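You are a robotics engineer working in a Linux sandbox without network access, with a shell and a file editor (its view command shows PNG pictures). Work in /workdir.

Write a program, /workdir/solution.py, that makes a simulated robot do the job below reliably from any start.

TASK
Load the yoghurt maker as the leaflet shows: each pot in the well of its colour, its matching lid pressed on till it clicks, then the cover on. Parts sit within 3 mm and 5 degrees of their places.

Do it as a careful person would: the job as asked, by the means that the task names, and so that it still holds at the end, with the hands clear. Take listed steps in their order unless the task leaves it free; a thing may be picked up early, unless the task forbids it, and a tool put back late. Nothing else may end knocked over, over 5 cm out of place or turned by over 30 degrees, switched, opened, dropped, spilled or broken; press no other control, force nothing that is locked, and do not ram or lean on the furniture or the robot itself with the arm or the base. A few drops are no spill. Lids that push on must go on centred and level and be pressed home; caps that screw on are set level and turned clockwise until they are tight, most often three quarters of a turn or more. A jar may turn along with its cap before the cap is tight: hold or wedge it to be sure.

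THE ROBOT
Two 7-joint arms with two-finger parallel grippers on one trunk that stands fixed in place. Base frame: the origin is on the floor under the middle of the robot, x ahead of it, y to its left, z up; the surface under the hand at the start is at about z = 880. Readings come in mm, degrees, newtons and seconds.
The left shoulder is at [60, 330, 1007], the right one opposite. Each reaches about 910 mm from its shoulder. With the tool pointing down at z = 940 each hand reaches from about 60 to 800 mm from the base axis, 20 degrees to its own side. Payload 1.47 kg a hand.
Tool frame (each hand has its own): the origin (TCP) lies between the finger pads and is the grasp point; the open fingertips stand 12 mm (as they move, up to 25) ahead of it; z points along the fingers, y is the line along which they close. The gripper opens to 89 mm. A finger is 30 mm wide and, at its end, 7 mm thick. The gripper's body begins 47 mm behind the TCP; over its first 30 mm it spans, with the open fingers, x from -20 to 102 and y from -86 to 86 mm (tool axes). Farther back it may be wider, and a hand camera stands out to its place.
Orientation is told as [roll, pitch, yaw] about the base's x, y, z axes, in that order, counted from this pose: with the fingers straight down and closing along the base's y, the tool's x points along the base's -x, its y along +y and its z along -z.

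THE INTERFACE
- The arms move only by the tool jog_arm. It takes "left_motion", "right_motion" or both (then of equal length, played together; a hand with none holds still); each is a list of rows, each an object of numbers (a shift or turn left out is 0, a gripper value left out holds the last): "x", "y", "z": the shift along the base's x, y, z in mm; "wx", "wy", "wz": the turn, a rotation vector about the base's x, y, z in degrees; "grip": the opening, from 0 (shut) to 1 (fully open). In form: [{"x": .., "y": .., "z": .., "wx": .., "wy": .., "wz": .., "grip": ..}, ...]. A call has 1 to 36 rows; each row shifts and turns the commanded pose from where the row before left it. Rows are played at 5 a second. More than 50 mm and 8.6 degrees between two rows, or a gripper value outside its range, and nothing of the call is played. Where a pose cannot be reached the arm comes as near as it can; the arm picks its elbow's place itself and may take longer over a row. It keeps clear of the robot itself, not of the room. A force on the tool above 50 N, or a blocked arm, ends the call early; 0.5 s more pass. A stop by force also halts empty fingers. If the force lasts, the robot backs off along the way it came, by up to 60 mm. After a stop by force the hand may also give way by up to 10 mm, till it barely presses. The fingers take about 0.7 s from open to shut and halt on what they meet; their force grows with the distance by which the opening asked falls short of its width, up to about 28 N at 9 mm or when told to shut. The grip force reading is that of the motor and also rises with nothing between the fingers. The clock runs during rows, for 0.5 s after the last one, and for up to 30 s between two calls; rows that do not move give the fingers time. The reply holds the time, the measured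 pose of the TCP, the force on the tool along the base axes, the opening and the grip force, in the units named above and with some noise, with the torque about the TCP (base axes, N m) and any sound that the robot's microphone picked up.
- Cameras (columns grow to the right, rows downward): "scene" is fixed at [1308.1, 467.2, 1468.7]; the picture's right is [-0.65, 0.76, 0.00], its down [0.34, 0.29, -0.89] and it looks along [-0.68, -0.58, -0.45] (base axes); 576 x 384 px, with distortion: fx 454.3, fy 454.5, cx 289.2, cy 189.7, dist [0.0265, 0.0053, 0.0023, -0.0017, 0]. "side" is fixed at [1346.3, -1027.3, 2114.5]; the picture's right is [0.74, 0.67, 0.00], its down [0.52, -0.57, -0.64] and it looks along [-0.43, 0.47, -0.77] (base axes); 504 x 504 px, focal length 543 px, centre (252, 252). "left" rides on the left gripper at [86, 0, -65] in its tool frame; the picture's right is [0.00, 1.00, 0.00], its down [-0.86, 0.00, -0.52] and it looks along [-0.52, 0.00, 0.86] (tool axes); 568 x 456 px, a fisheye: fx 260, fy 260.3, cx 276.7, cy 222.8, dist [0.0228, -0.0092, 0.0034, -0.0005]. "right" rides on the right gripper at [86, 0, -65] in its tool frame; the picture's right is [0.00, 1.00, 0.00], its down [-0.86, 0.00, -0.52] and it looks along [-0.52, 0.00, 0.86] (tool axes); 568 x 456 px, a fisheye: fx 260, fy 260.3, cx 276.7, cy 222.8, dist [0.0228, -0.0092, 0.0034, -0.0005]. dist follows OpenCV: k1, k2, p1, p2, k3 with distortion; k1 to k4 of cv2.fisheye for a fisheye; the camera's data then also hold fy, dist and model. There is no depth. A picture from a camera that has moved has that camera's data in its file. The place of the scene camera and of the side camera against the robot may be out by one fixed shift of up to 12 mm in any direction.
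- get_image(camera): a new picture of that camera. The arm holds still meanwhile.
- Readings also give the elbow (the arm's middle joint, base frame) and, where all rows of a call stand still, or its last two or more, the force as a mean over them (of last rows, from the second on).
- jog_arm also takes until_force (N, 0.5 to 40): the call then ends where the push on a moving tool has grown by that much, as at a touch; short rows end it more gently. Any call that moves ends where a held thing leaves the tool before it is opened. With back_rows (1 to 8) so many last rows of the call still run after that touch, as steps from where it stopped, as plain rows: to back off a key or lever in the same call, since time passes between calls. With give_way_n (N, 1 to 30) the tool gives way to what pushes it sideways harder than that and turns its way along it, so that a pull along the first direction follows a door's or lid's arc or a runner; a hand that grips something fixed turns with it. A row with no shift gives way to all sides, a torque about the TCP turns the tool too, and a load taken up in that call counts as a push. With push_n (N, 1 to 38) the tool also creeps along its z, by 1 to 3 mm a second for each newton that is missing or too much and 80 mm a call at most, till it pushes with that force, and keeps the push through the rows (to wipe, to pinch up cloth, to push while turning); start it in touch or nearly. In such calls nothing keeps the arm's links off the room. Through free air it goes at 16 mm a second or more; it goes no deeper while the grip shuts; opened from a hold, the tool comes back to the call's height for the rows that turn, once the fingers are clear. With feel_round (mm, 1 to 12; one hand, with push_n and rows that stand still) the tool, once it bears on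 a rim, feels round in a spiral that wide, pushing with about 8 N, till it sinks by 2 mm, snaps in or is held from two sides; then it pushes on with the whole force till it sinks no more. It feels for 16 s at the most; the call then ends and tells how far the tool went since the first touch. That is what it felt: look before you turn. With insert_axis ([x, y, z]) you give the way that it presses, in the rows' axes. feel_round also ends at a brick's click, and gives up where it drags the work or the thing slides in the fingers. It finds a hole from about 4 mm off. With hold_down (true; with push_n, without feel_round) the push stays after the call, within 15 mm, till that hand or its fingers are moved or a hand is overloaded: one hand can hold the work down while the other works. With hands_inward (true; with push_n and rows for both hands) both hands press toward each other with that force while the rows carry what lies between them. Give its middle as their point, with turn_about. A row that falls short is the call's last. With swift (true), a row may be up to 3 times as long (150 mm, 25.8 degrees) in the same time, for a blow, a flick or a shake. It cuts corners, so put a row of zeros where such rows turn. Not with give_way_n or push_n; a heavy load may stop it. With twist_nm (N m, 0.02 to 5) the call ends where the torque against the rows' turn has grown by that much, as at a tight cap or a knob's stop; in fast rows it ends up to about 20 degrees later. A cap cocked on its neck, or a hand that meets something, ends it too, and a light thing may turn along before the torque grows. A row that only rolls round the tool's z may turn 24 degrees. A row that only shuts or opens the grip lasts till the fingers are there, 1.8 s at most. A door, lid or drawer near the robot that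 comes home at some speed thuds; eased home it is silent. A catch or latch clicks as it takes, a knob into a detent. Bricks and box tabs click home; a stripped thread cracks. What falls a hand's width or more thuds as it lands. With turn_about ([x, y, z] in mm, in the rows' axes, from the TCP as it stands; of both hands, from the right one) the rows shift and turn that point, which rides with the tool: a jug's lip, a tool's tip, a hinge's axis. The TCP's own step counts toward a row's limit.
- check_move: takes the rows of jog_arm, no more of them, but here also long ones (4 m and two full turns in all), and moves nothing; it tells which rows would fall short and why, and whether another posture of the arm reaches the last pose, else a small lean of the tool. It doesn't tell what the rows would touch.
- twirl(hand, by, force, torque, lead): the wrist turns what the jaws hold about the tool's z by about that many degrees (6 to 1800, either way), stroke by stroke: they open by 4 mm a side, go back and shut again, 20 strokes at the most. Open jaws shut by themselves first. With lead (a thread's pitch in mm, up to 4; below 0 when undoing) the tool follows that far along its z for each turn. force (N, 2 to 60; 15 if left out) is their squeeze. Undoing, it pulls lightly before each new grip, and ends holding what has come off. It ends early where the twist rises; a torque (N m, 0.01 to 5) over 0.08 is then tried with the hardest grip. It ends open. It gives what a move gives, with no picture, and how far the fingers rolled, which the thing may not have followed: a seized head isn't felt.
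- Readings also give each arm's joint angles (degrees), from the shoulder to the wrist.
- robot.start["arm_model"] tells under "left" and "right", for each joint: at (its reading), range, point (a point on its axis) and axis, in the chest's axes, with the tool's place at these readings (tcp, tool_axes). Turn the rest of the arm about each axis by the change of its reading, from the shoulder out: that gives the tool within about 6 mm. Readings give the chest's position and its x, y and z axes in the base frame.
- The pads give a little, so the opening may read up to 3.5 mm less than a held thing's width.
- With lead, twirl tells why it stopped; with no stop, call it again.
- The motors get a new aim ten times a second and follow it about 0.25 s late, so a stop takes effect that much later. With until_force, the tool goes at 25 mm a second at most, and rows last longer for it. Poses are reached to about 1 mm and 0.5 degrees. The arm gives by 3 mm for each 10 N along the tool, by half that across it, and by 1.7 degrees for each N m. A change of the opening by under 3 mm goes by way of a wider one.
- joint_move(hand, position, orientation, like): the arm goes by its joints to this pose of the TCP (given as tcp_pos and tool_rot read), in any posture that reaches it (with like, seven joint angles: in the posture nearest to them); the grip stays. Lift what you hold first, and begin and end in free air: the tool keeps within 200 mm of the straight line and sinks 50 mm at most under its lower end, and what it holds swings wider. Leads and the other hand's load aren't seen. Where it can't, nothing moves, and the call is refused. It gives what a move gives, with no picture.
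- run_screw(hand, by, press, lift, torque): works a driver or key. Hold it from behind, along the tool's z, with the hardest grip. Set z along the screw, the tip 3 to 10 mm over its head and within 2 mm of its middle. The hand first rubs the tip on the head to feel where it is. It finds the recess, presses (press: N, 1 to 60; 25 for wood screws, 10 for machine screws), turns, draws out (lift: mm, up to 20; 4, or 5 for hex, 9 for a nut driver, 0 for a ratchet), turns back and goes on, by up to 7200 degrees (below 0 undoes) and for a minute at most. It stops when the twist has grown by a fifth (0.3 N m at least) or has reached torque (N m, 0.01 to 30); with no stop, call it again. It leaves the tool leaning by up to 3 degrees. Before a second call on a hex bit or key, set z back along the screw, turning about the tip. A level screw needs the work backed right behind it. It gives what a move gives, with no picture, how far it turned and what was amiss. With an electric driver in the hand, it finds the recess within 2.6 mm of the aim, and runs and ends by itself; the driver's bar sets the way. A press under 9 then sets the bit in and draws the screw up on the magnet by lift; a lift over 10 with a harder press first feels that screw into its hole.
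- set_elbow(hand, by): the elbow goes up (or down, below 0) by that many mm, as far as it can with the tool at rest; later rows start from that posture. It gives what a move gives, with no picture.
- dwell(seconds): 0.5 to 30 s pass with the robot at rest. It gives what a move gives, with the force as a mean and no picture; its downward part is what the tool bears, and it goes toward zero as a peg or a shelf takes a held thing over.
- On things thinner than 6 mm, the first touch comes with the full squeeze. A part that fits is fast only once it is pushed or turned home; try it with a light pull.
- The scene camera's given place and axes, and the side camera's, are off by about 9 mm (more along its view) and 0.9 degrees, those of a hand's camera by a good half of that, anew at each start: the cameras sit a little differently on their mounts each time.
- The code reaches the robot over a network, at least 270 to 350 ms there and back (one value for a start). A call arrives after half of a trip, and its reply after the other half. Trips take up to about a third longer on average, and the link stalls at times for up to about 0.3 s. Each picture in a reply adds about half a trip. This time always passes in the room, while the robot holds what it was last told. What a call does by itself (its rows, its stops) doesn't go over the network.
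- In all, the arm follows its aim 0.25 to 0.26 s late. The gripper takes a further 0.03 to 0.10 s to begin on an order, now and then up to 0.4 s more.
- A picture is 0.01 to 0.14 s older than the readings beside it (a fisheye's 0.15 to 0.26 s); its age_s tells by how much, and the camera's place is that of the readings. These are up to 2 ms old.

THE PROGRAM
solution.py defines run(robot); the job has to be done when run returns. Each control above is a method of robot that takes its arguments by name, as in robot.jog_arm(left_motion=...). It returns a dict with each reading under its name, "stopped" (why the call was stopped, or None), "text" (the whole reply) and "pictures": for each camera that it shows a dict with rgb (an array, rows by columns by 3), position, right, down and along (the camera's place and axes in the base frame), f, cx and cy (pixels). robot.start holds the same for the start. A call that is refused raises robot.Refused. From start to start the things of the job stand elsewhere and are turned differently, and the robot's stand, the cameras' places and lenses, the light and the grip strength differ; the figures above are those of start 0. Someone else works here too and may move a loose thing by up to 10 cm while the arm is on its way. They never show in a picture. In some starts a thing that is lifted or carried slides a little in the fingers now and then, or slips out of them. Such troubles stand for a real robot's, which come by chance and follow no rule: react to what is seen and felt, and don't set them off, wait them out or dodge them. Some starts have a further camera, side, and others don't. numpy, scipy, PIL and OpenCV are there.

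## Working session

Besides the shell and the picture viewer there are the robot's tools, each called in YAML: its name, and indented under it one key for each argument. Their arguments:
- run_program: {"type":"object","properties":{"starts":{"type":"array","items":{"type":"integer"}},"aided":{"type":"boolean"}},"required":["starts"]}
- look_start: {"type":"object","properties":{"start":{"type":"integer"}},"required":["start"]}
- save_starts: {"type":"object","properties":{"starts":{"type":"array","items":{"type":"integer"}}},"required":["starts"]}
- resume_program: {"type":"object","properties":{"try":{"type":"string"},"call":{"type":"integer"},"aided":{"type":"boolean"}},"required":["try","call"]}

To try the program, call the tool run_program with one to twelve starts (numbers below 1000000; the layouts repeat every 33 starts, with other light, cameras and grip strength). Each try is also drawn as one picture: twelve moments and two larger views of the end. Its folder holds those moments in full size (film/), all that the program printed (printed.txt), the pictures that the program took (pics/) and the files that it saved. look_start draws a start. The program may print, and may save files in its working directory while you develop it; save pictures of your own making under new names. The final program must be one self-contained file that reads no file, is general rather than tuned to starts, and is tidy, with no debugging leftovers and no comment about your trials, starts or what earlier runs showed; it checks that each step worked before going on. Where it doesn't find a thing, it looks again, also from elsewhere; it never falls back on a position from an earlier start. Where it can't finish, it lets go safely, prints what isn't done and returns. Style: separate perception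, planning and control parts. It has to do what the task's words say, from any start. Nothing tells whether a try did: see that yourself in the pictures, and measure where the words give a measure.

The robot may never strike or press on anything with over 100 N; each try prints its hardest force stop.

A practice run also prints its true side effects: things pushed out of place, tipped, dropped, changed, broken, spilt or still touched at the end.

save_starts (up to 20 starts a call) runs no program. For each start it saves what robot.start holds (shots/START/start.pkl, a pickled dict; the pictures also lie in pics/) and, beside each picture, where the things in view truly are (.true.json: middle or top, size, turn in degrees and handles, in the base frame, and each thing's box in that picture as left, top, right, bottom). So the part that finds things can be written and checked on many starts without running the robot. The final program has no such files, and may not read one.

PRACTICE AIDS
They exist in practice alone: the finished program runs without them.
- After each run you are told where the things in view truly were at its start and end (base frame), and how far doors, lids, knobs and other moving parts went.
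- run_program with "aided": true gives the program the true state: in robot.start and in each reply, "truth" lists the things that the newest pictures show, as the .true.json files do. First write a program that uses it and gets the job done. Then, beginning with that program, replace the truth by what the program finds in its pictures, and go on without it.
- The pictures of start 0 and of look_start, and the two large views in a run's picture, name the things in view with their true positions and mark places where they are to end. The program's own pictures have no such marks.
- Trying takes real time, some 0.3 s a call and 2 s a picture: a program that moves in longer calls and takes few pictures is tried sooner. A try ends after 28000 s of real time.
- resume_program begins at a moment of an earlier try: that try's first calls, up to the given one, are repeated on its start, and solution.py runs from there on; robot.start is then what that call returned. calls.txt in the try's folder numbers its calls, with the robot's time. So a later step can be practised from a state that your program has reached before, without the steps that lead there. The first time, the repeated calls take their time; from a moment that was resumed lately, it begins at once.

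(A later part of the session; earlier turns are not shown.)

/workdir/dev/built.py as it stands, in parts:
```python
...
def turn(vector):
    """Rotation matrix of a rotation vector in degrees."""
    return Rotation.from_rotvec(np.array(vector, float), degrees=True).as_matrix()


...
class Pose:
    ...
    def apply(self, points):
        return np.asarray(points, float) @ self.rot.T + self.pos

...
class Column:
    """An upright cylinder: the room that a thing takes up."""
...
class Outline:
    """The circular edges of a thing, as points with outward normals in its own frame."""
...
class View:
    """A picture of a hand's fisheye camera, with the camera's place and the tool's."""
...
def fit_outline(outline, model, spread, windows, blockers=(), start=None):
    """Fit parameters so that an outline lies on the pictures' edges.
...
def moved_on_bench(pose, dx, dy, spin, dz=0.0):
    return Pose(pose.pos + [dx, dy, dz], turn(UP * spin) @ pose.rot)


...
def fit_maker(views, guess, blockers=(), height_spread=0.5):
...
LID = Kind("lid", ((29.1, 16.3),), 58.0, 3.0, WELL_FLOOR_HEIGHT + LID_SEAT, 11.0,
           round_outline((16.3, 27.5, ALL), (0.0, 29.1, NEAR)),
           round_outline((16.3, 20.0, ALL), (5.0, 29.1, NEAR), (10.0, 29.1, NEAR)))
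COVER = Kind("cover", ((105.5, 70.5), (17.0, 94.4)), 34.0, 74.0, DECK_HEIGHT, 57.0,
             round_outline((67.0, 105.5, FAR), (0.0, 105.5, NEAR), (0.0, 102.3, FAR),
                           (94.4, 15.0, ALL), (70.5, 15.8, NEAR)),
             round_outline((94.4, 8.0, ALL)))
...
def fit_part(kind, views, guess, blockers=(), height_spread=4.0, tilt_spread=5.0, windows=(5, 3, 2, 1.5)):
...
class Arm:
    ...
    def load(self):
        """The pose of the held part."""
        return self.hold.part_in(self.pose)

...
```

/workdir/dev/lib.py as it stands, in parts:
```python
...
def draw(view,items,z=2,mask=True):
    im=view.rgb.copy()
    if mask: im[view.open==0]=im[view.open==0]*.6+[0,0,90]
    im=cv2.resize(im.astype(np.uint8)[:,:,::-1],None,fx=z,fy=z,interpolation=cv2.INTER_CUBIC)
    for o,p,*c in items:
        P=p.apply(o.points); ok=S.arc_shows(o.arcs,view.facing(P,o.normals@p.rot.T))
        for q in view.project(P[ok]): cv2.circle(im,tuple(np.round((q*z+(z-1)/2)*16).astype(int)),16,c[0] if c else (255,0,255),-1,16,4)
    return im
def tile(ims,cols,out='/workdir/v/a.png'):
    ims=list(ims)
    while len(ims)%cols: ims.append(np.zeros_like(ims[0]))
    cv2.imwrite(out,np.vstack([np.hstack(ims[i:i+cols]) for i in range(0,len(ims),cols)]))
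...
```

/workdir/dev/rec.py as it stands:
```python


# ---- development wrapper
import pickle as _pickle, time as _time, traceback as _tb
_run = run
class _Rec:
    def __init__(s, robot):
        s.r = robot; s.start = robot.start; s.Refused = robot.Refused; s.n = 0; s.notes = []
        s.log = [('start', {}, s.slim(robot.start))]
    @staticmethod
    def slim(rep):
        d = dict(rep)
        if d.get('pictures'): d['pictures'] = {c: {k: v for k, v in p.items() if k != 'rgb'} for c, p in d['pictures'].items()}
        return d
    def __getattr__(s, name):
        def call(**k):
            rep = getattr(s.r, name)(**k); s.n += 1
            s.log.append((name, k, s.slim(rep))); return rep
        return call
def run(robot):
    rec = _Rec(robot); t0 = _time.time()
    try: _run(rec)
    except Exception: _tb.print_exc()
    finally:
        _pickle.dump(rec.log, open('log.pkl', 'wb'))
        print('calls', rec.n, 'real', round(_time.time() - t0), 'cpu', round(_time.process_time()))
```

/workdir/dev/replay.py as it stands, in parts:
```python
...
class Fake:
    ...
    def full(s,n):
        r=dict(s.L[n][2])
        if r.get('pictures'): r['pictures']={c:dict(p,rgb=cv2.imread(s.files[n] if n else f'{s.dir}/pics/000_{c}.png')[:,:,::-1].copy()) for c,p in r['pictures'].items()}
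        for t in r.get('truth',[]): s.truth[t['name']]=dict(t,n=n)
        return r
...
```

```bash
cd /workdir && python3 dev/show.py 009_start0 1 62 j | cut -c1-230;  python3 dev/show.py 009_start0 186 216 | cut -c1-200; python3 dev/show.py 009_start0 482 490 | cut -c1-400; python3 dev/show.py 009_start0 293 308 | cut -c1-200
```

```text
1 1 l 0 d [0 0 0] p [ 337.2  199.1 1225.6] e [ 0.1 -0.1 -0.3] [0.0, 0.0, 0.0] F [0.9, 1.0, 0.7] g 88.7 J [60, -27, -21, 96, -10, 109, -142] [  30.  417. 1288.] left 200.0 left hand out of reach, approached as far as the arm can: r
2 4 l 9 d [  3.5 221.9 -55.9] p [ 340.6  420.9 1170.9] e [-0.1 -0.1  1.2] [-0.1, 0.1, 57.8] F [-0.2, -0.3, -0.1] g 88.7 J [36, -40, -30, 111, -19, 104, -115] [ -50.  440. 1258.]
3 6 r 9 d [-209.1  -91.    73.8] p [ 341.  -421.3 1169.1] e [ 0.5 -0.  -0.9] [0.0, 0.0, -58.0] F [-0.2, -0.3, -0.8] g 88.7 J [54, -48, -36, 110, -28, 110, -104] [ -24. -500. 1233.]
4 pic right
5 9 r 0 d [0 0 0] p [ 340.8 -421.1 1169.7] e [-0.2  0.2  0.6] [0.0, 0.1, -58.0] F [0.1, 1.2, -0.6] g 88.7 J [10, -33, -17, 112, -9, 100, -128] [ -54. -366. 1280.] right 200.0 right hand out of reach, approached as far as the arm c
6 11 r 8 d [182.5 172.4 -30.3] p [ 524.1 -249.1 1138. ] e [ 0.8 -0.4 -1.4] [0.0, 0.1, -19.8] F [0.4, -0.2, -0.2] g 88.7 J [23, 0, -14, 88, 0, 91, -150] [ 114. -320. 1301.]
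7 pic right
8 14 r 6 d [ 13.5 193.2  -0.1] p [ 537.1  -55.9 1138.8] e [-0.5 -0.   0.9] [0.0, 0.1, 0.0] F [0.5, -0.8, -0.5] g 88.7 J [32, 19, -3, 64, 1, 97, -151] [ 183. -257. 1268.]
9 pic right
10 16 r 6 d [-160.9  -29.1   -0. ] p [ 375.8  -85.8 1139. ] e [-0.4 -0.8  0.2] [0.0, -0.3, 7.9] F [-0.2, 0.8, -0.1] g 88.7 J [36, -14, 2, 103, 0, 90, -151] [  42. -340. 1307.]
11 pic right
12 24 r 8 d [ 204.7 -101.7  -80. ] p [ 580.4 -187.5 1060.3] e [-0.1  0.   1.3] [0.0, -0.1, -14.3] F [-0.1, -0.4, -0.4] g 88.7 J [23, 12, -9, 87, 2, 81, -152] [ 167. -292. 1281.]
13 pic right
14 28 r 14 d [ -4.1 -56.7  30.3] p [ 576.3 -245.1 1089.9] e [ 0.  -0.9 -0.7] [0.1, 19.8, -94.4] F [-0.1, -0.3, -0.5] g 88.7 J [16, 6, -17, 92, 22, 81, -89] [ 143. -321. 1293.]
15 pic right
16 31 r 7 d [  8.8 112.9  -0.1] p [ 585.3 -130.5 1088.8] e [ 0.2  1.7 -1. ] [-0.1, -20.1, -94.3] F [0.4, 0.0, -0.8] g 88.7 J [38, 30, -16, 57, -10, 103, -64] [ 221. -223. 1232.]
17 pic right
18 36 r 15 d [ -4.5 -56.1 -30.1] p [ 581.3 -187.7 1059.9] e [ 0.5 -1.1  1.2] [0.0, 0.0, 175.6] F [0.2, -0.5, 0.9] g 88.7 J [38, 14, -26, 86, 6, 82, 16] [ 165. -277. 1280.]
19 pic right
20 44 r 0 d [0 0 0] p [ 581.5 -187.6 1060. ] e [0.2 0.1 0.1] [0.0, 0.0, 175.6] F [0.8, 0.2, -0.6] g 88.7 J [38, 14, -26, 86, 6, 82, 16] [ 165. -277. 1280.] right 200.0 right hand out of reach, approached as far as the arm can: row
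21 48 r 17 d [-239.8 -235.4  109.9] p [ 340.7 -423.6 1171. ] e [-1.  -0.6  1.1] [0.2, -0.1, -57.9] F [1.0, -0.1, -0.1] g 88.7 J [45, -44, -34, 110, -24, 107, -110] [ -40. -471. 1249.]
22 pic left
23 50 l 0 d [0 0 0] p [ 341.2  420.2 1170.6] e [ 0.7  0.1 -0.2] [0.0, 0.1, 58.1] F [0.0, -0.2, -1.0] g 88.7 J [17, -34, -21, 111, -12, 101, -125] [ -53.  384. 1274.] left 200.0 left hand out of reach, approached as far as the arm 
24 53 l 8 d [ 182.1 -172.5  -29.6] p [ 523.6  248.6 1139.2] e [ 0.3  0.9 -1.8] [-0.1, 0.1, 20.1] F [0.3, 1.0, 0.0] g 88.7 J [30, 0, -20, 88, 0, 92, -150] [ 113.  317. 1299.]
25 pic left
26 54 l 0 d [0 0 0] p [ 523.4  248.9 1139. ] e [-0.2  0.3 -0.2] [-0.1, 0.1, 20.1] F [0.2, 1.0, -0.2] g 88.7 J [30, 0, -20, 88, 0, 92, -150] [ 113.  317. 1299.] left 200.0 left hand out of reach, approached as far as the arm can: r
27 56 l 6 d [  13.5 -193.6    0.2] p [ 535.3   53.8 1138.6] e [-1.6 -1.5 -0.6] [0.1, 0.1, -0.2] F [-0.6, -0.6, -0.3] g 88.7 J [37, 19, -10, 65, 3, 97, -152] [ 178.  250. 1269.]
28 pic left
29 59 l 6 d [-161.1   28.5   -0.2] p [ 373.4   81.9 1139.2] e [-0.8 -0.4  0.8] [0.2, -0.1, -8.0] F [0.6, -0.1, 0.1] g 88.7 J [42, -14, -3, 103, -1, 91, -149] [  48.  341. 1304.]
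30 pic left
31 62 l 6 d [  99.6 -144.3  -38.5] p [ 473.9  -61.7 1101.3] e [0.9 0.7 0.6] [0.0, -0.1, -13.2] F [0.3, -0.7, -0.1] g 88.7 J [46, 21, -4, 68, 1, 91, -150] [ 169.  221. 1259.]
32 pic left
33 65 l 10 d [0.1 0.1 0.3] p [ 474.6  -61.5 1102. ] e [0.6 0.1 0.4] [0.0, -0.2, 56.8] F [0.2, 0.2, 0.3] g 88.7 J [51, 21, -10, 67, 4, 92, -82] [ 165.  219. 1261.]
34 pic left
35 99 l 12 d [215.4 330.6 -72.8] p [ 689.2  270.4 1027.4] e [-0.8  1.3 -1.8] [0.0, -4.0, 40.7] F [-0.3, -1.0, -0.8] g 66.7 J [19, 32, -19, 65, 7, 81, -138] [ 249.  282. 1231.]
36 pic left
37 102 l 10 d [ -0.2   2.  -41.2] p [689.1 272.8 987.9] e [0.1 0.4 1.7] [0.1, -4.0, 40.8] F [-0.1, 0.3, 0.7] g 66.7 J [21, 32, -21, 73, 8, 74, -138] [ 250.  277. 1231.] 5.0
38 105 l 10 d [  0.7  -0.8 -40.5] p [691.2 271.2 947.5] e [ 1.4 -0.8  0.1] [0.1, -4.0, 40.2] F [0.3, 0.3, 0.4] g 66.7 J [21, 33, -20, 78, 8, 68, -139] [ 252.  280. 1225.] 5.0
39 107 l 1 d [0 0 0] p [691.2 271.2 947.9] e [0.  0.  0.4] [0.0, -4.0, 40.2] F [0.1, 0.5, 0.5] g 55.6 J [21, 33, -20, 78, 8, 68, -139] [ 252.  280. 1225.]
40 109 l 7 d [-1.4  0.8 82.1] p [ 689.9  272.3 1028.9] e [ 0.1  0.3 -1.1] [-0.1, -4.1, 40.7] F [-0.2, 0.1, -1.5] g 55.6 J [19, 32, -19, 65, 8, 81, -138] [ 252.  285. 1229.]
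41 113 l 16 d [-361.5 -171.8    0.1] p [ 327.    98.7 1030.1] e [-1.4 -1.8  1.1] [-0.3, -4.1, -0.3] F [-0.1, 0.2, -1.9] g 54.9 J [46, -27, -3, 133, -4, 71, -136] [  -0.  393. 1291.]
42 pic left
43 119 l 19 d [ -0.4  -2.1 -85. ] p [328.1  97.  944.9] e [ 1.5  0.4 -0.2] [-0.3, -4.1, -0.3] F [0.1, 0.3, -2.3] g 54.9 J [46, -24, -3, 144, -4, 56, -135] [  13.  381. 1297.] 5.0
44 121 l 8 d [ -0.2   1.1 -13.2] p [328.   98.7 939.5] e [0.1 0.6 7.8] [0.0, -4.5, -0.3] F [0.5, -0.1, -1.8] g 54.9 J [45, -23, -3, 145, -5, 55, -135] [  12.  380. 1298.] 4.0 TOUCH
45 122 l 1 d [0 0 0] p [328.2  98.5 939.7] e [ 0.2 -0.2  0.2] [0.4, -4.2, -0.4] F [-0.9, 0.5, 0.3] g 66.9 J [45, -23, -3, 145, -5, 55, -135] [  16.  380. 1297.]
46 124 l 8 d [ 0.   0.  90.8] p [ 327.7   98.  1030.9] e [-0.5 -0.5  0.4] [0.4, -4.2, -0.4] F [-0.5, -0.1, 0.3] g 66.9 J [46, -27, -2, 132, -4, 71, -136] [   2.  392. 1293.]
47 pic left
48 128 l 10 d [ 11.7 322.1 140.5] p [ 339.3  420.7 1172. ] e [-0.1  0.6  0.6] [0.3, 0.3, 57.8] F [0.8, 0.0, 0.2] g 66.9 J [21, -35, -23, 111, -13, 102, -123] [ -52.  395. 1273.]
49 130 r 0 d [0 0 0] p [ 341.  -423.2 1170.7] e [ 0.1  0.1 -0.2] [0.1, -0.1, -58.0] F [0.7, 0.1, 0.4] g 88.7 J [-5, -32, -8, 112, -4, 100, -135] [ -49. -327. 1285.] right 200.0 right hand out of reach, approached as far as the arm
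50 134 r 15 d [ -10.9  521.8 -142.1] p [ 330.4   98.7 1029.6] e [0.3 0.1 1. ] [0.1, -0.2, 17.9] F [-0.7, -1.5, -0.5] g 66.8 J [26, 6, 33, 100, -4, 74, -138] [ 115. -272. 1291.]
51 pic right
52 138 r 12 d [ -1.1  -1.  -50.2] p [328.3  97.8 978.7] e [-1.   0.1 -0.7] [0.2, -0.2, 17.8] F [-0.7, 0.3, -0.1] g 66.8 J [26, 7, 33, 108, -4, 66, -137] [ 118. -269. 1294.] 5.0
53 141 r 10 d [  0.3   1.2 -42.3] p [328.5  98.1 936.3] e [-0.1 -0.9 -0.1] [0.0, 0.2, 17.9] F [0.3, 0.1, 0.2] g 66.8 J [27, 10, 33, 112, -6, 60, -136] [ 132. -260. 1288.] 5.0
54 142 r 1 d [0 0 0] p [328.4  98.3 936.7] e [-0.1  0.2  0.4] [0.1, 0.2, 17.9] F [0.8, 0.5, 0.3] g 55.4 J [27, 10, 33, 112, -6, 60, -136] [ 135. -261. 1287.]
55 145 r 8 d [ 0.1  0.9 91. ] p [ 328.1   98.4 1027.1] e [-0.4 -0.8 -0.6] [-0.1, -0.1, 18.2] F [0.6, -0.4, -1.1] g 55.4 J [26, 6, 34, 101, -4, 74, -138] [ 116. -270. 1294.]
56 146 r 0 d [0 0 0] p [ 328.1   98.4 1026.8] e [ 0.   0.  -0.3] [-0.1, -0.1, 18.2] F [-0.7, -0.1, -1.4] g 55.4 J [26, 6, 34, 101, -4, 74, -138] [ 116. -270. 1294.] right 200.0 right hand out of reach, approached as far as the arm
57 150 r 17 d [ 340.9 -249.4    0. ] p [ 669.4 -150.2 1029. ] e [0.4 0.8 2.2] [-0.1, -0.2, -23.4] F [0.4, -0.4, -2.2] g 55.4 J [9, 36, 14, 57, -8, 88, -136] [ 270. -288. 1213.]
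58 pic right
59 154 r 9 d [  0.   -0.2 -38.1] p [ 669.1 -150.1  989.9] e [-0.3  0.3 -1. ] [-0.1, -0.2, -23.4] F [0.6, 0.0, -2.0] g 55.4 J [8, 35, 14, 66, -8, 80, -136] [ 265. -291. 1223.] 5.0
60 155 r 3 d [ 0.4 -0.5 -7.7] p [ 669.  -150.9  981.4] e [-0.5 -0.3 -0.8] [0.5, 0.1, -23.4] F [-0.8, 0.6, -2.6] g 55.4 J [7, 34, 14, 68, -8, 78, -136] [ 267. -292. 1218.] 5.0
61 158 r 13 d [  0.5   0.3 -33.2] p [ 670.3 -150.8  960.8] e [ 0.8 -0.2 12.6] [0.5, 0.0, -23.4] F [0.4, 0.6, -1.9] g 55.4 J [7, 35, 14, 71, -8, 75, -136] [ 268. -292. 1218.] 7.0 TOUCH
62 159 r 1 d [0 0 0] p [ 669.6 -151.1  961.2] e [-0.7 -0.3  0.4] [0.0, 0.2, -23.4] F [0.0, 1.0, 0.7] g 67.1 J [7, 35, 14, 70, -8, 76, -136] [ 268. -290. 1215.]
186 452 r 12 d [ 75.8 220.  -56. ] p [609.4   1.  948.8] e [-0.8 -1.4 -1.5] [-0.2, 0.3, -35.6] F [-0.2, 0.4, -0.6] g 69.1
187 pic right
188 455 r 6 d [  0.7   0.2 -20.3] p [610.2   1.5 929.1] e [0.1 0.3 0.6] [-0.1, 0.3, -35.6] F [0.9, 0.2, 0.1] g 69.1 5.0
189 457 r 5 d [  0.7   1.1 -15.4] p [610.5   2.8 913.5] e [-0.4  0.2 -0.2] [-0.2, -0.2, -35.6] F [-0.5, 0.8, -0.1] g 69.1 5.0
190 459 r 1 d [0 0 0] p [610.7   2.9 914.6] e [0.2 0.1 1.1] [0.3, -0.4, -35.6] F [0.9, 0.1, 2.1] g 56.6
191 460 r 4 d [ 0.4 -0.2 36.9] p [611.    2.5 950.6] e [-0.1 -0.2 -0.9] [0.2, 0.1, -36.1] F [-0.1, 0.3, 0.3] g 56.6
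192 463 r 11 d [  58.9 -153.    65.2] p [ 668.3 -151.6 1015. ] e [-1.6 -1.1 -0.8] [0.2, -0.1, -50.6] F [-0.3, -0.3, 0.3] g 56.6
193 pic right
194 465 r 3 d [-0.5 -0.4 -5.6] p [ 668.6 -151.  1009.6] e [0.8 1.  0.2] [0.6, -0.8, -50.6] F [-0.6, 0.4, -0.3] g 56.6 5.0
195 467 r 3 d [ 0.7  0.2 -6.7] p [ 668.4 -150.9 1003.5] e [-0.9 -0.1  0.6] [0.1, -0.8, -50.6] F [-1.0, -0.3, -0.4] g 56.6 5.0
196 469 r 10 d [  0.9   0.1 -25.6] p [ 670.  -151.4  990.6] e [ 0.7 -0.6 12.7] [0.4, -0.7, -50.6] F [-0.4, 0.5, 0.6] g 56.6 7.0 heard: snap TOUCH
197 472 r 14 d [ -0.7   0.6 -25.7] p [ 669.7 -151.3  990.6] e [ 0.4 -0.5 25.7] [0.3, -0.8, -50.6] F [-0.6, -0.7, -0.3] g 56.6 14.0 TOUCH
198 473 r 1 d [0 0 0] p [ 669.1 -150.4  990.3] e [-0.6  0.9 -0.3] [0.3, -0.7, -50.6] F [0.0, 0.2, 0.4] g 68.9
199 474 r 3 d [ 0.   0.  25.3] p [ 669.1 -150.6 1014.9] e [ 0.  -0.2 -0.7] [0.3, -0.7, -50.6] F [0.2, 0.7, -0.3] g 68.9
200 pic right
201 479 r 11 d [-146.   154.1  -65.5] p [524.    4.1 949.1] e [ 0.9  0.6 -0.3] [-0.4, 0.2, -4.4] F [0.0, -0.1, 0.2] g 68.9
202 pic right
203 481 r 6 d [  0.5   0.1 -20.8] p [524.8   3.5 927.6] e [ 0.3 -0.7 -0.7] [-0.4, 0.2, -4.4] F [-0.6, -0.5, 0.2] g 68.9 5.0
204 483 r 4 d [ -0.6  -0.6 -14.3] p [524.2   2.7 913.8] e [ 0.  -0.2  0.5] [0.3, 0.2, -3.9] F [0.0, -0.2, 0.5] g 68.9 5.0
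205 485 r 1 d [0 0 0] p [524.1   2.7 914. ] e [-0.1  0.   0.2] [0.3, 0.2, -3.9] F [0.8, 0.3, 0.1] g 57.8
206 486 r 4 d [-0.   0.2 36.5] p [523.    3.2 950.2] e [-1.1  0.3 -0.3] [-0.1, -0.1, -4.3] F [-0.5, 0.0, -0.1] g 57.8
207 491 r 19 d [ 142.6 -225.7   65.4] p [ 665.9 -222.5 1015.5] e [ 0.3 -0.  -0.1] [-0.1, -0.2, -131.9] F [1.5, 0.3, -0.6] g 57.8
208 pic right
209 493 r 3 d [-0.8 -0.1 -5.1] p [ 665.1 -221.9 1010.6] e [-0.   0.7  0.2] [-0.1, 0.2, -131.9] F [-0.7, -0.2, -0.5] g 57.8 5.0
210 495 r 3 d [ 0.9 -0.9 -7.1] p [ 666.5 -224.  1003.8] e [ 0.5 -1.2  0.3] [0.0, 0.7, -131.9] F [-0.2, -0.2, -0.2] g 57.8 5.0
211 497 r 10 d [ -0.5   1.2 -25.3] p [ 666.  -222.4  990.1] e [-0.   0.4 11.6] [0.2, 0.9, -131.9] F [0.1, -0.3, 0.9] g 57.2 7.0 heard: snap TOUCH
212 500 r 14 d [  0.   -0.4 -24.6] p [ 666.1 -222.5  990.1] e [ 0.1  0.3 24.6] [0.2, 0.8, -131.9] F [0.2, -0.3, 0.2] g 57.2 14.0 TOUCH
213 501 r 1 d [0 0 0] p [ 666.1 -223.8  989.4] e [ 0.  -1.3 -0.7] [0.2, 0.8, -131.9] F [-0.2, 0.5, 0.8] g 68.3
214 502 r 3 d [ 0.   0.  25.3] p [ 665.7 -224.1 1015.7] e [-0.4 -0.3  1. ] [0.2, 0.8, -131.9] F [0.2, -0.5, 0.4] g 68.3
215 pic right
216 510 r 14 d [-325.5 -199.5  154.4] p [ 338.1 -422.3 1168.9] e [-2.1  1.3 -1.2] [0.1, -0.3, -58.2] F [0.0, 1.2, -0.4] g 68.3
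482 pic right
483 1089 r 6 d [ -0.    1.5 -22.3] p [ 595.7 -443.7 1000.8] e [0.1 0.8 0.3] [-0.1, -0.3, -52.3] F [-0.3, 0.3, 0.3] g 44.4 5.0
484 1091 r 6 d [ -0.2  -0.6 -21.9] p [ 595.6 -444.4  979. ] e [ 0.1 -0.1  0.1] [-0.2, 0.3, -52.3] F [0.5, -0.1, 0.7] g 44.4 5.0
485 1093 r 1 d [0 0 0] p [ 595.5 -444.6  979.3] e [-0.1 -0.2  0.3] [-0.2, 0.2, -52.3] F [-0.8, 0.9, 0.4] g 35.6
486 1094 r 5 d [-0.1  0.  45.6] p [ 595.5 -443.9 1025.1] e [0.1 0.7 0.2] [0.3, -0.2, -52.3] F [-0.1, 0.5, -1.9] g 35.6
487 1097 r 13 d [ 10.2 260.5  66.2] p [ 599.1 -324.6 1091. ] e [  -6.6 -141.2   -0.3] [0.2, 0.1, -39.9] F [-0.9, 1.4, 0.2] g 0.0 stopped in row 8 (right hand): the held thing left the tool; the commanded pose is now the measured one
488 1100 r 9 d [-258.4  -96.9   78.6] p [ 340.3 -421.5 1170.1] e [-0.4 -0.   0.5] [-0.1, -0.4, -57.9] F [-0.5, 0.3, 0.6] g 0.0
489 pic left
490 1103 l 8 d [ 182.  -172.5  -29.8] p [ 521.4  252.3 1142.3] e [-0.3  2.8 -0.2] [-0.3, 0.2, 19.6] F [-0.4, 0.1, 0.1] g 88.7
293 662 r 9 d [  48.5 -227.2    9.6] p [ 589.3 -446.7 1022.8] e [-2.9 -1.5 -1.2] [-0.2, -0.2, -52.2] F [-0.7, 0.8, 0.1] g 45.2
294 pic right
295 664 r 6 d [ -0.5   1.3 -22.3] p [ 590.5 -443.3 1001.7] e [1.7 2.1 1.2] [-0.2, -0.2, -52.2] F [-0.2, -0.2, 0.1] g 45.2 5.0
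296 667 r 6 d [  0.9  -1.1 -22.8] p [ 590.7 -444.6  978.3] e [-0.7 -0.2 -0.6] [-0.3, 0.3, -52.2] F [-0.5, -0.1, 0.5] g 45.2 5.0
297 668 r 1 d [0 0 0] p [ 590.6 -444.5  978.6] e [-0.1  0.1  0.3] [-0.3, 0.3, -52.3] F [-1.3, 0.1, -0.1] g 35.7
298 670 r 5 d [ 0.7  0.2 46.3] p [ 592.6 -444.9 1024.5] e [ 1.3 -0.6 -0.4] [0.1, 0.0, -52.2] F [0.3, 0.2, -1.7] g 35.7
299 673 r 13 d [ 14.3 260.   66.3] p [ 606.3 -183.8 1091. ] e [-0.6  1.1  0.2] [0.1, -0.2, -24.8] F [-0.5, -0.2, -2.6] g 35.7
300 pic right
301 682 r 15 d [ -14.4 -260.   -67. ] p [ 590.8 -444.9 1023.2] e [-1.1 -1.1 -0.8] [0.3, 0.7, -52.1] F [-0.2, -0.6, -3.0] g 35.7
302 pic right
303 691 r 10 d [ -0.4   0.5 -40.3] p [ 592.3 -444.1  983.7] e [1.9 0.3 0.8] [-0.2, -0.2, -52.1] F [-0.6, -0.1, -2.2] g 35.7 5.0
304 693 r 8 d [ -1.4   0.1 -13.1] p [ 591.9 -443.6  978.7] e [1.  0.4 8.1] [-0.2, -0.2, -52.1] F [0.1, 0.3, -2.5] g 35.7 4.0 TOUCH
305 694 r 1 d [0 0 0] p [ 591.7 -444.   978.9] e [-0.2 -0.4  0.2] [-0.1, 0.0, -52.1] F [-0.4, -0.3, 0.5] g 45.4
306 696 r 5 d [ 0.  -0.  45.7] p [ 591.2 -444.3 1023.9] e [-0.5 -0.3 -0.7] [-0.2, 0.0, -52.1] F [-0.5, 0.6, 0.6] g 45.4
307 pic right
308 700 r 9 d [-251.1   21.6  145. ] p [ 339.1 -422.2 1168.6] e [-1.   0.5 -0.3] [0.2, 0.1, -57.7] F [0.1, 0.1, -0.2] g 45.4
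```

View /workdir/runs/009_start0/film.png

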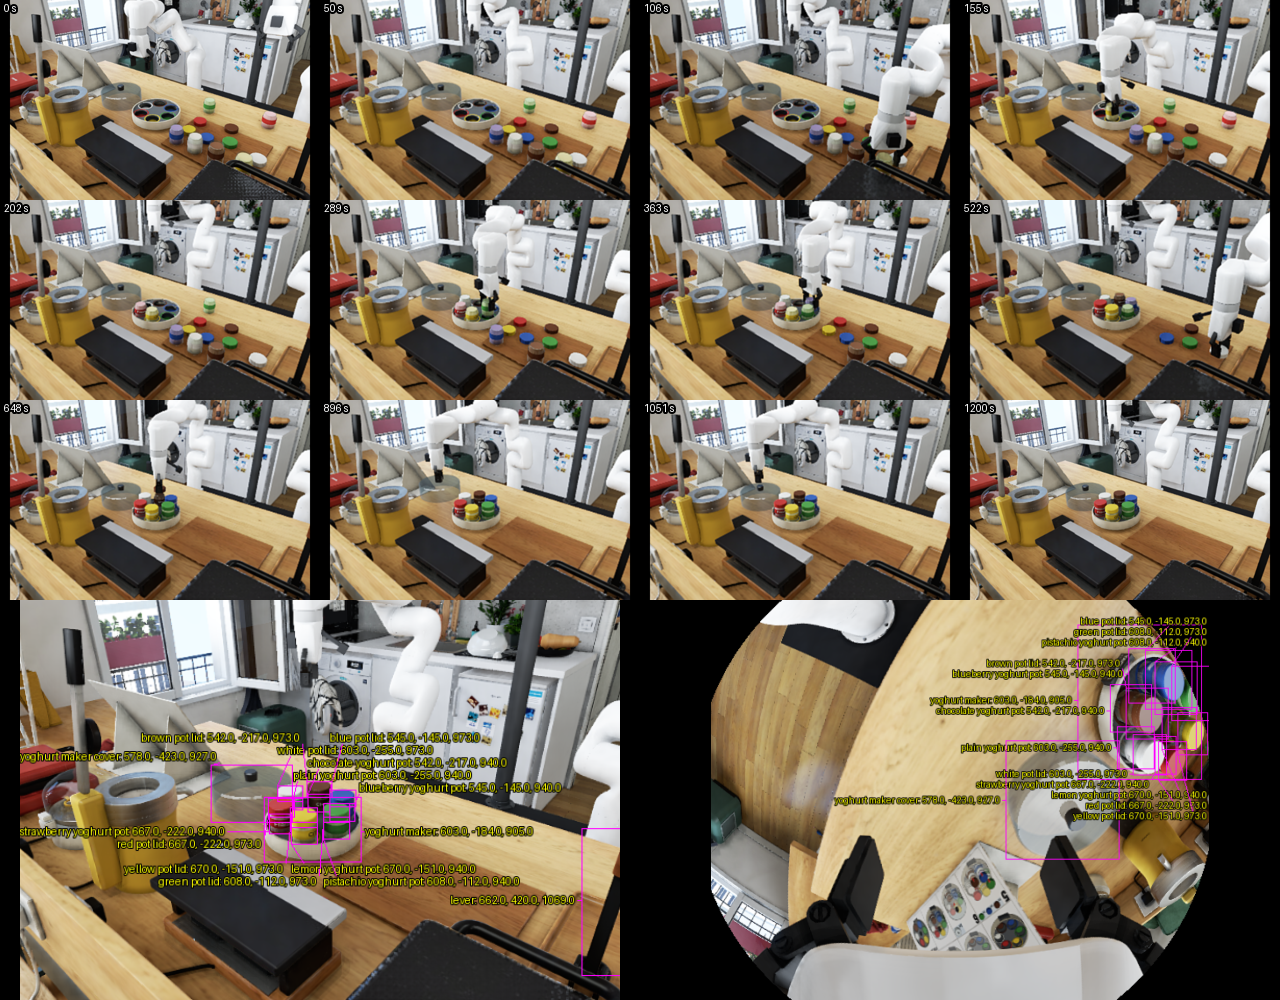

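```bash
cd /workdir && cat > dev/t12.py <<'E'
import sys,pickle,numpy as np
np.set_printoptions(precision=2,suppress=True,linewidth=250)
L=pickle.load(open(f'/workdir/runs/009_start0/log.pkl','rb')); st=L[0][2]
cmd={h:np.array(st[h+'_tcp_pos']) for h in ('left','right')}; seq=[]
for n,(name,k,r) in enumerate(L):
    if name!='jog_arm': continue
    h='left' if 'left_motion' in k else 'right'; rows=k[h+'_motion']; d=np.array([sum(x.get(c,0) for x in rows) for c in 'xyz']); p=np.array(r[h+'_tcp_pos'])
    if r['stopped']:
        f=(p[2]-cmd[h][2])/d[2]; cmd[h]=cmd[h]+f*d if 'changed' in r['stopped'] else p
    else: cmd[h]=cmd[h]+d
    seq.append((n,h,'touch' if r['stopped'] else 'glide' if 'until_force' in k else 'grip' if len(rows)==1 else 'up' if np.linalg.norm(d[:2])<5 else 'fast',p-cmd[h]))
for kind in ('glide','touch','grip','up','fast'):
    for h in ('left','right'):
        E=np.array([s[3] for s in seq if s[2]==kind and s[1]==h]); print(kind,h,len(E),E.mean(0),E.std(0))
P=np.array([(a[3][:2],b[3][:2]) for a,b in zip(seq,seq[1:]) if a[2]==b[2]=='glide' and a[1]=='right']); P-=P.mean((0,1))
print('corr',(P[:,0]*P[:,1]).mean()/(P**2).mean())
print([r['text'] for nm,k,r in L if nm=='set_elbow'][3][-700:])
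E
python3 dev/t12.py; cat > dev/t13.py <<'E'
import sys; sys.path.insert(0,'dev')
from lib import *
import replay as R
F=R.Fake('009_start0'); MR=np.array([-4.8,3,-5.1,.2,0,-.3]); mk=S.Pose(np.array([605.6,-183.5,881.5]),S.turn([0,0,27.78]))
ims=[]
for n in (300,):
    r=F.full(n); v=S.View(r['pictures']['right'],35.,MR)
    c=np.array(F.truth['yoghurt maker cover']['centre'])-[0,0,46]
    p,q=S.fit_part(S.COVER,[v],S.Pose(c),tilt_spread=1.5); print(p.pos,q)
    ims+=[draw(v,[],2,False),draw(v,[(S.COVER.outline,p),(S.RIM_OUTLINE,mk,(0,255,0))]+[(S.LID.outline,S.Pose(mk.apply(w+[0,0,85])),(0,255,255)) for w in S.WELL_OFFSETS],2,False)]
tile([i[:800] for i in ims],1)
E
python3 dev/t13.py
```

```text
glide left 15 [-0.91  2.06  0.36] [1.06 1.6  0.91]
glide right 71 [-4.4  -5.41 -1.51] [4.03 2.5  4.92]
touch left 5 [-0.82  2.05  0.  ] [0.91 1.66 0.  ]
touch right 26 [-4.92 -5.61  0.  ] [3.96 2.65 0.  ]
grip left 10 [-0.66  1.98  0.46] [1.01 1.46 0.65]
grip right 39 [-4.57 -5.4  -0.98] [3.79 2.53 3.98]
up left 11 [-0.84  1.63 -0.09] [1.08 1.79 0.76]
up right 40 [-4.57 -5.59 -1.58] [3.71 2.57 5.  ]
fast left 52 [-2.05  3.23  0.2 ] [1.4  2.29 1.49]
fast right 92 [-4.17 -5.3  -0.67] [3.77 3.36 3.32]
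corr 0.9807862652578797
t_wrist_force: [0.0, -0.2, -1.0]
left_ft_torque: [-0.02, -0.01, -0.01]
left_finger_gap: 88.7
left_gripper_force: 0.0
left_joint angles: [16.8, -34.5, -20.8, 111.2, -11.8, 101.3, -124.9]
left_elbow: [-52.9, 383.5, 1274.5]
left hand out of reach, approached as far as the arm can: row 1
right_tcp_pos: [340.9, -423.6, 1170.9]
right_tool_rot: [0.2, -0.1, -58.0]
right_wrist_force: [0.2, -0.2, 0.3]
right_ft_torque: [0.01, 0.02, -0.01]
right_finger_gap: 88.7
right_gripper_force: 0.1
right_joint angles: [45.4, -44.0, -33.8, 109.9, -23.9, 107.1, -109.9]
right_elbow: [-40.0, -471.0, 1248.9]
chest position: [0.1, -0.2, 1007.0]
chest axes: [[1.0, 0.0, -0.0001], [0.0, 1.0, 0.0001], [0.0001, -0.0001, 1.0]]
[ 607.5 -183.5  993.9] 0.7142857142857143
```

View /workdir/v/a.png

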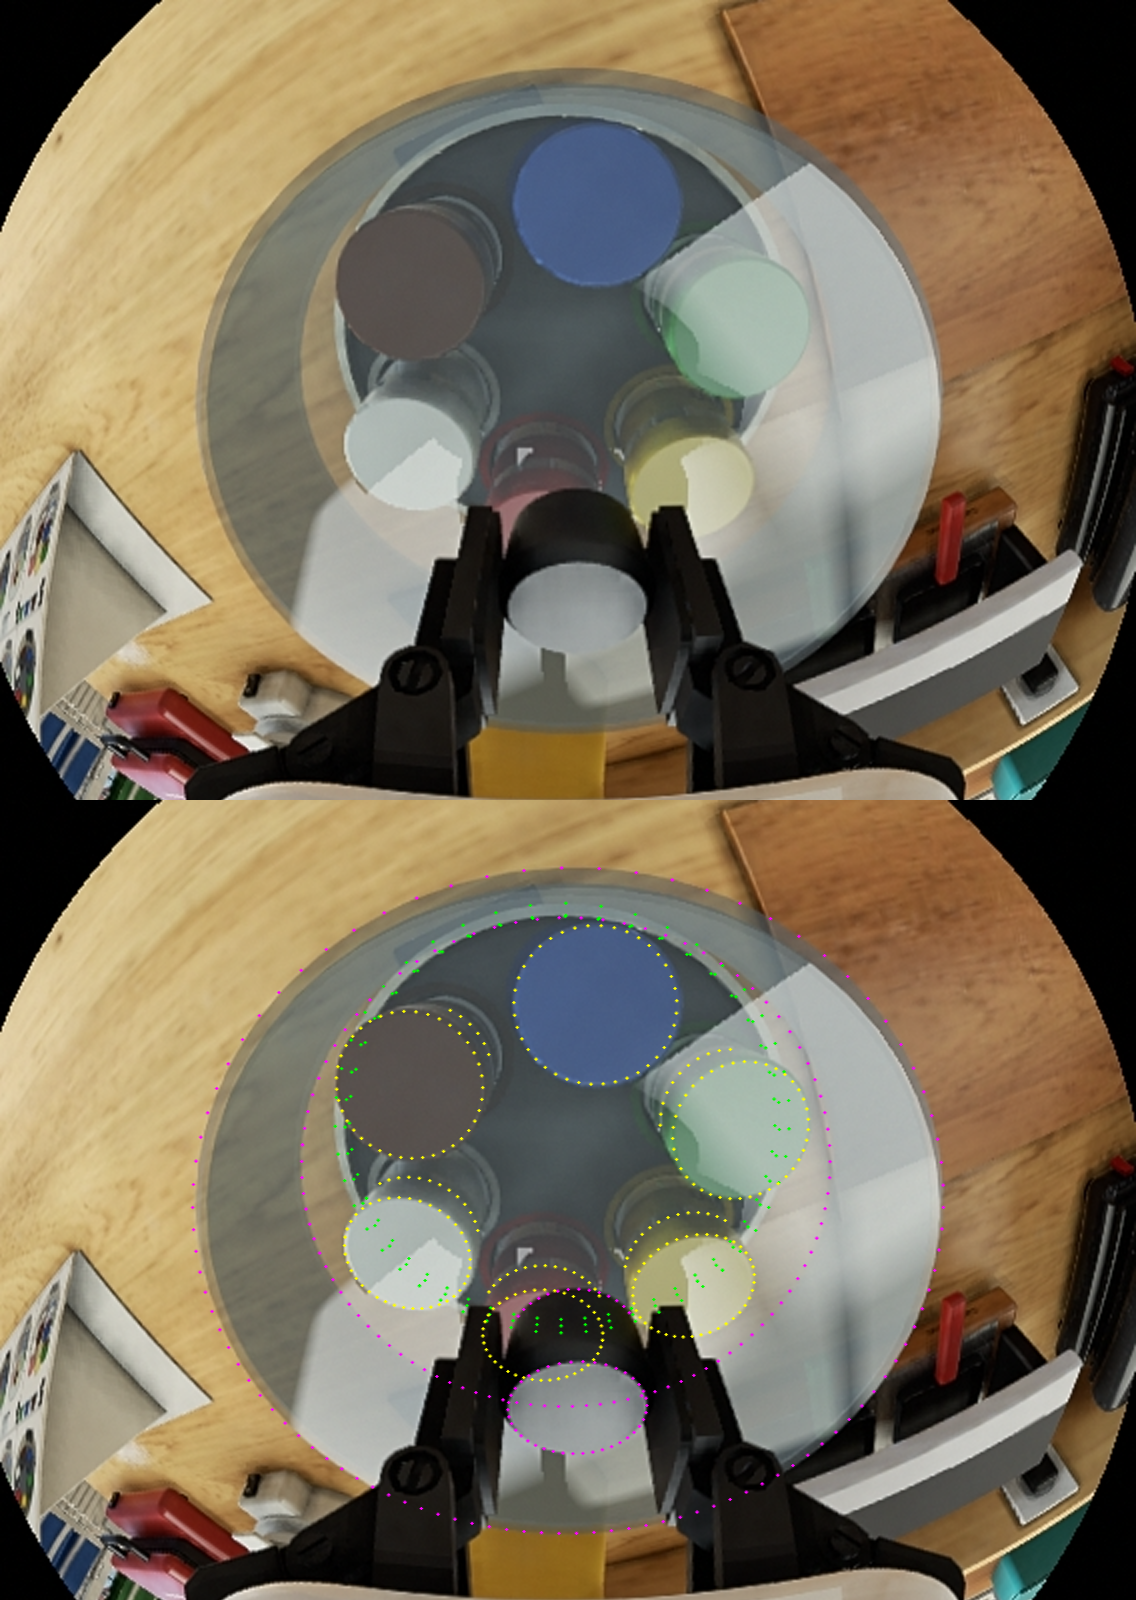

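```bash
cd /workdir && cat > dev/t12.py <<'E'
import sys,pickle,numpy as np
np.set_printoptions(precision=2,suppress=True,linewidth=250)
L=pickle.load(open(f'/workdir/runs/009_start0/log.pkl','rb')); last=L[0][2]; seq=[]; T={}
for n,(name,k,r) in enumerate(L[1:],1):
    if name=='get_image': continue
    h='left' if 'left_motion' in k or k.get('hand')=='left' else 'right'; rows=k.get(h+'_motion',[]); d=np.array([sum(x.get(c,0) for x in rows) for c in 'xyz']); p=np.array(r[h+'_tcp_pos'])
    kind='elbow' if not rows else 'touch' if r['stopped'] else 'glide' if 'until_force' in k else 'grip' if len(rows)==1 else 'up' if np.linalg.norm(d[:2])<5 else 'fast'
    seq.append((kind,d,p-last[h+'_tcp_pos']-d))
    if n<300: T.setdefault(kind,[]).append((r['clock']-last['clock'],len(rows)))
    last=r
for k,v in T.items(): print(k,len(v),np.sum(v,0),np.median(v,0))
for a,b in (('fast','glide'),('glide','glide'),('glide','touch')):
    X=np.array([(x[2][:2],y[1][:2],y[2][:2]) for x,y in zip(seq,seq[1:]) if x[0]==a and y[0]==b]); e0,d,e=X[:,0].ravel(),X[:,1].ravel(),X[:,2].ravel()
    print(a,b,len(X),'rms e0',e0.std().round(2),'d',d.std().round(2),'e',e.std().round(2),'slope on d',(d@e/(d@d)).round(2),'resid',(e-d*(d@e/(d@d))).std().round(2),'no corr',(e-d).std().round(2),'half',(e-d/2).std().round(2))
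E
python3 dev/t12.py; cat > dev/t13.py <<'E'
import sys,time; sys.path.insert(0,'dev')
from lib import *
import replay as R
F=R.Fake('009_start0'); MR=np.array([-4.8,3,-5.1,.2,0,-.3]); mk=S.Pose(np.array([605.6,-183.5,881.5]),S.turn([0,0,27.78]))
for n in (300,331,363,394,425,457,511):
    r=F.full(n); v=S.View(r['pictures']['right'],35.,MR)
    cols=[S.Column(*mk.apply(w)[:2],29.1,905,982.5) for w in S.WELL_OFFSETS]
    p,q=S.fit_maker([v],mk,cols); print(n,p.pos-mk.pos,round(q,2),end=' ')
    for z,rad in ((101.3,27.5),(100.5,28.3)):
        O=S.Outline([(x,y,z,rad,0) for x,y,_ in S.WELL_OFFSETS])
        val,q=S.fit_outline(O,lambda a:[(v,S.moved_on_bench(mk,*a))],(10,10,5,.5),(4,3,2,1.5)); print(val,round(q,2),end=' ')
    print()
E
python3 dev/t13.py
```

```text
elbow 14 [28.7  0. ] [1.45 0.  ]
fast 59 [278.4 801. ] [ 4.2 14. ]
up 37 [ 89.6 201. ] [1.9 5. ]
glide 65 [169.2 462. ] [2.6 6. ]
grip 35 [53.2 35. ] [1.7 1. ]
touch 23 [ 54.3 261. ] [ 2.3 13. ]
fast glide 49 rms e0 1.16 d 0.89 e 1.01 slope on d 0.17 resid 1.0 no corr 1.24 half 1.04
glide glide 37 rms e0 0.89 d 1.03 e 0.67 slope on d 0.24 resid 0.62 no corr 1.0 half 0.68
glide touch 24 rms e0 1.04 d 0.84 e 0.49 slope on d -0.21 resid 0.46 no corr 1.11 half 0.75
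300 [ 0.1 -0.3  0.2] 0.79 [0.1 0.2 0.3 0.3] 0.72 [ 0.4  0.1 -0.2  0.2] 0.65 
331 [ 0.1 -0.3  0. ] 0.79 [-0.2  0.2  0.1  0.3] 0.67 [ 0.4  0.2 -0.2  0.1] 0.63 
363 [ 0.3 -0.4  0.1] 0.77 [0.1 0.  0.2 0.3] 0.66 [ 0.7  0.1 -0.2  0.1] 0.62 
394 [ 0.2 -0.2  0.1] 0.75 [-0.   0.1  0.1  0.2] 0.65 [ 0.4  0.3 -0.2  0.2] 0.65 
425 [ 0.3 -0.   0. ] 0.79 [0.2 0.3 0.2 0.2] 0.64 [ 0.6  0.4 -0.2  0.1] 0.65 
457 [ 0.3 -0.2  0.1] 0.78 [0.  0.1 0.1 0.3] 0.64 [ 0.6  0.1 -0.2  0.1] 0.68 
511 [ 0.1 -0.3  0.2] 0.79 [-0.1  0.1  0.2  0.4] 0.64 [ 0.4  0.1 -0.3  0.1] 0.63 
```

```bash
cd /workdir; ls; ls src dev; wc -l src/*.py; cat dev/mk.sh; nproc
```

```text
dev
pics
runs
shots
solution.py
src
start0
v
dev:
base.py
built.py
c0.pkl
calib007.pkl
geo.py
ik.py
job_survey.py
lib.py
mk.sh
mock.py
mont.py
rec.py
replay.py
show.py
t10.py
t11.py
t12.py
t13.py
t2.py
t3.py
t4.py
t5.py
t6.py
t7.py
t8.py
t9.py
t_calib.py
t_plan.py

src:
p0_head.py
p1_see.py
p2_things.py
p3_plan.py
p4_move.py
p5_job.py
  119 src/p0_head.py
  342 src/p1_see.py
  254 src/p2_things.py
  266 src/p3_plan.py
  128 src/p4_move.py
  240 src/p5_job.py
 1349 total
#!/bin/bash
cd /workdir
if [ "$1" = final ]; then cat src/p*.py > solution.py; else cat src/p*.py dev/rec.py > solution.py; fi
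python3 -m py_compile solution.py && rm -rf __pycache__; python3 -m pyflakes solution.py 2>/dev/null; wc -l solution.py
2
```

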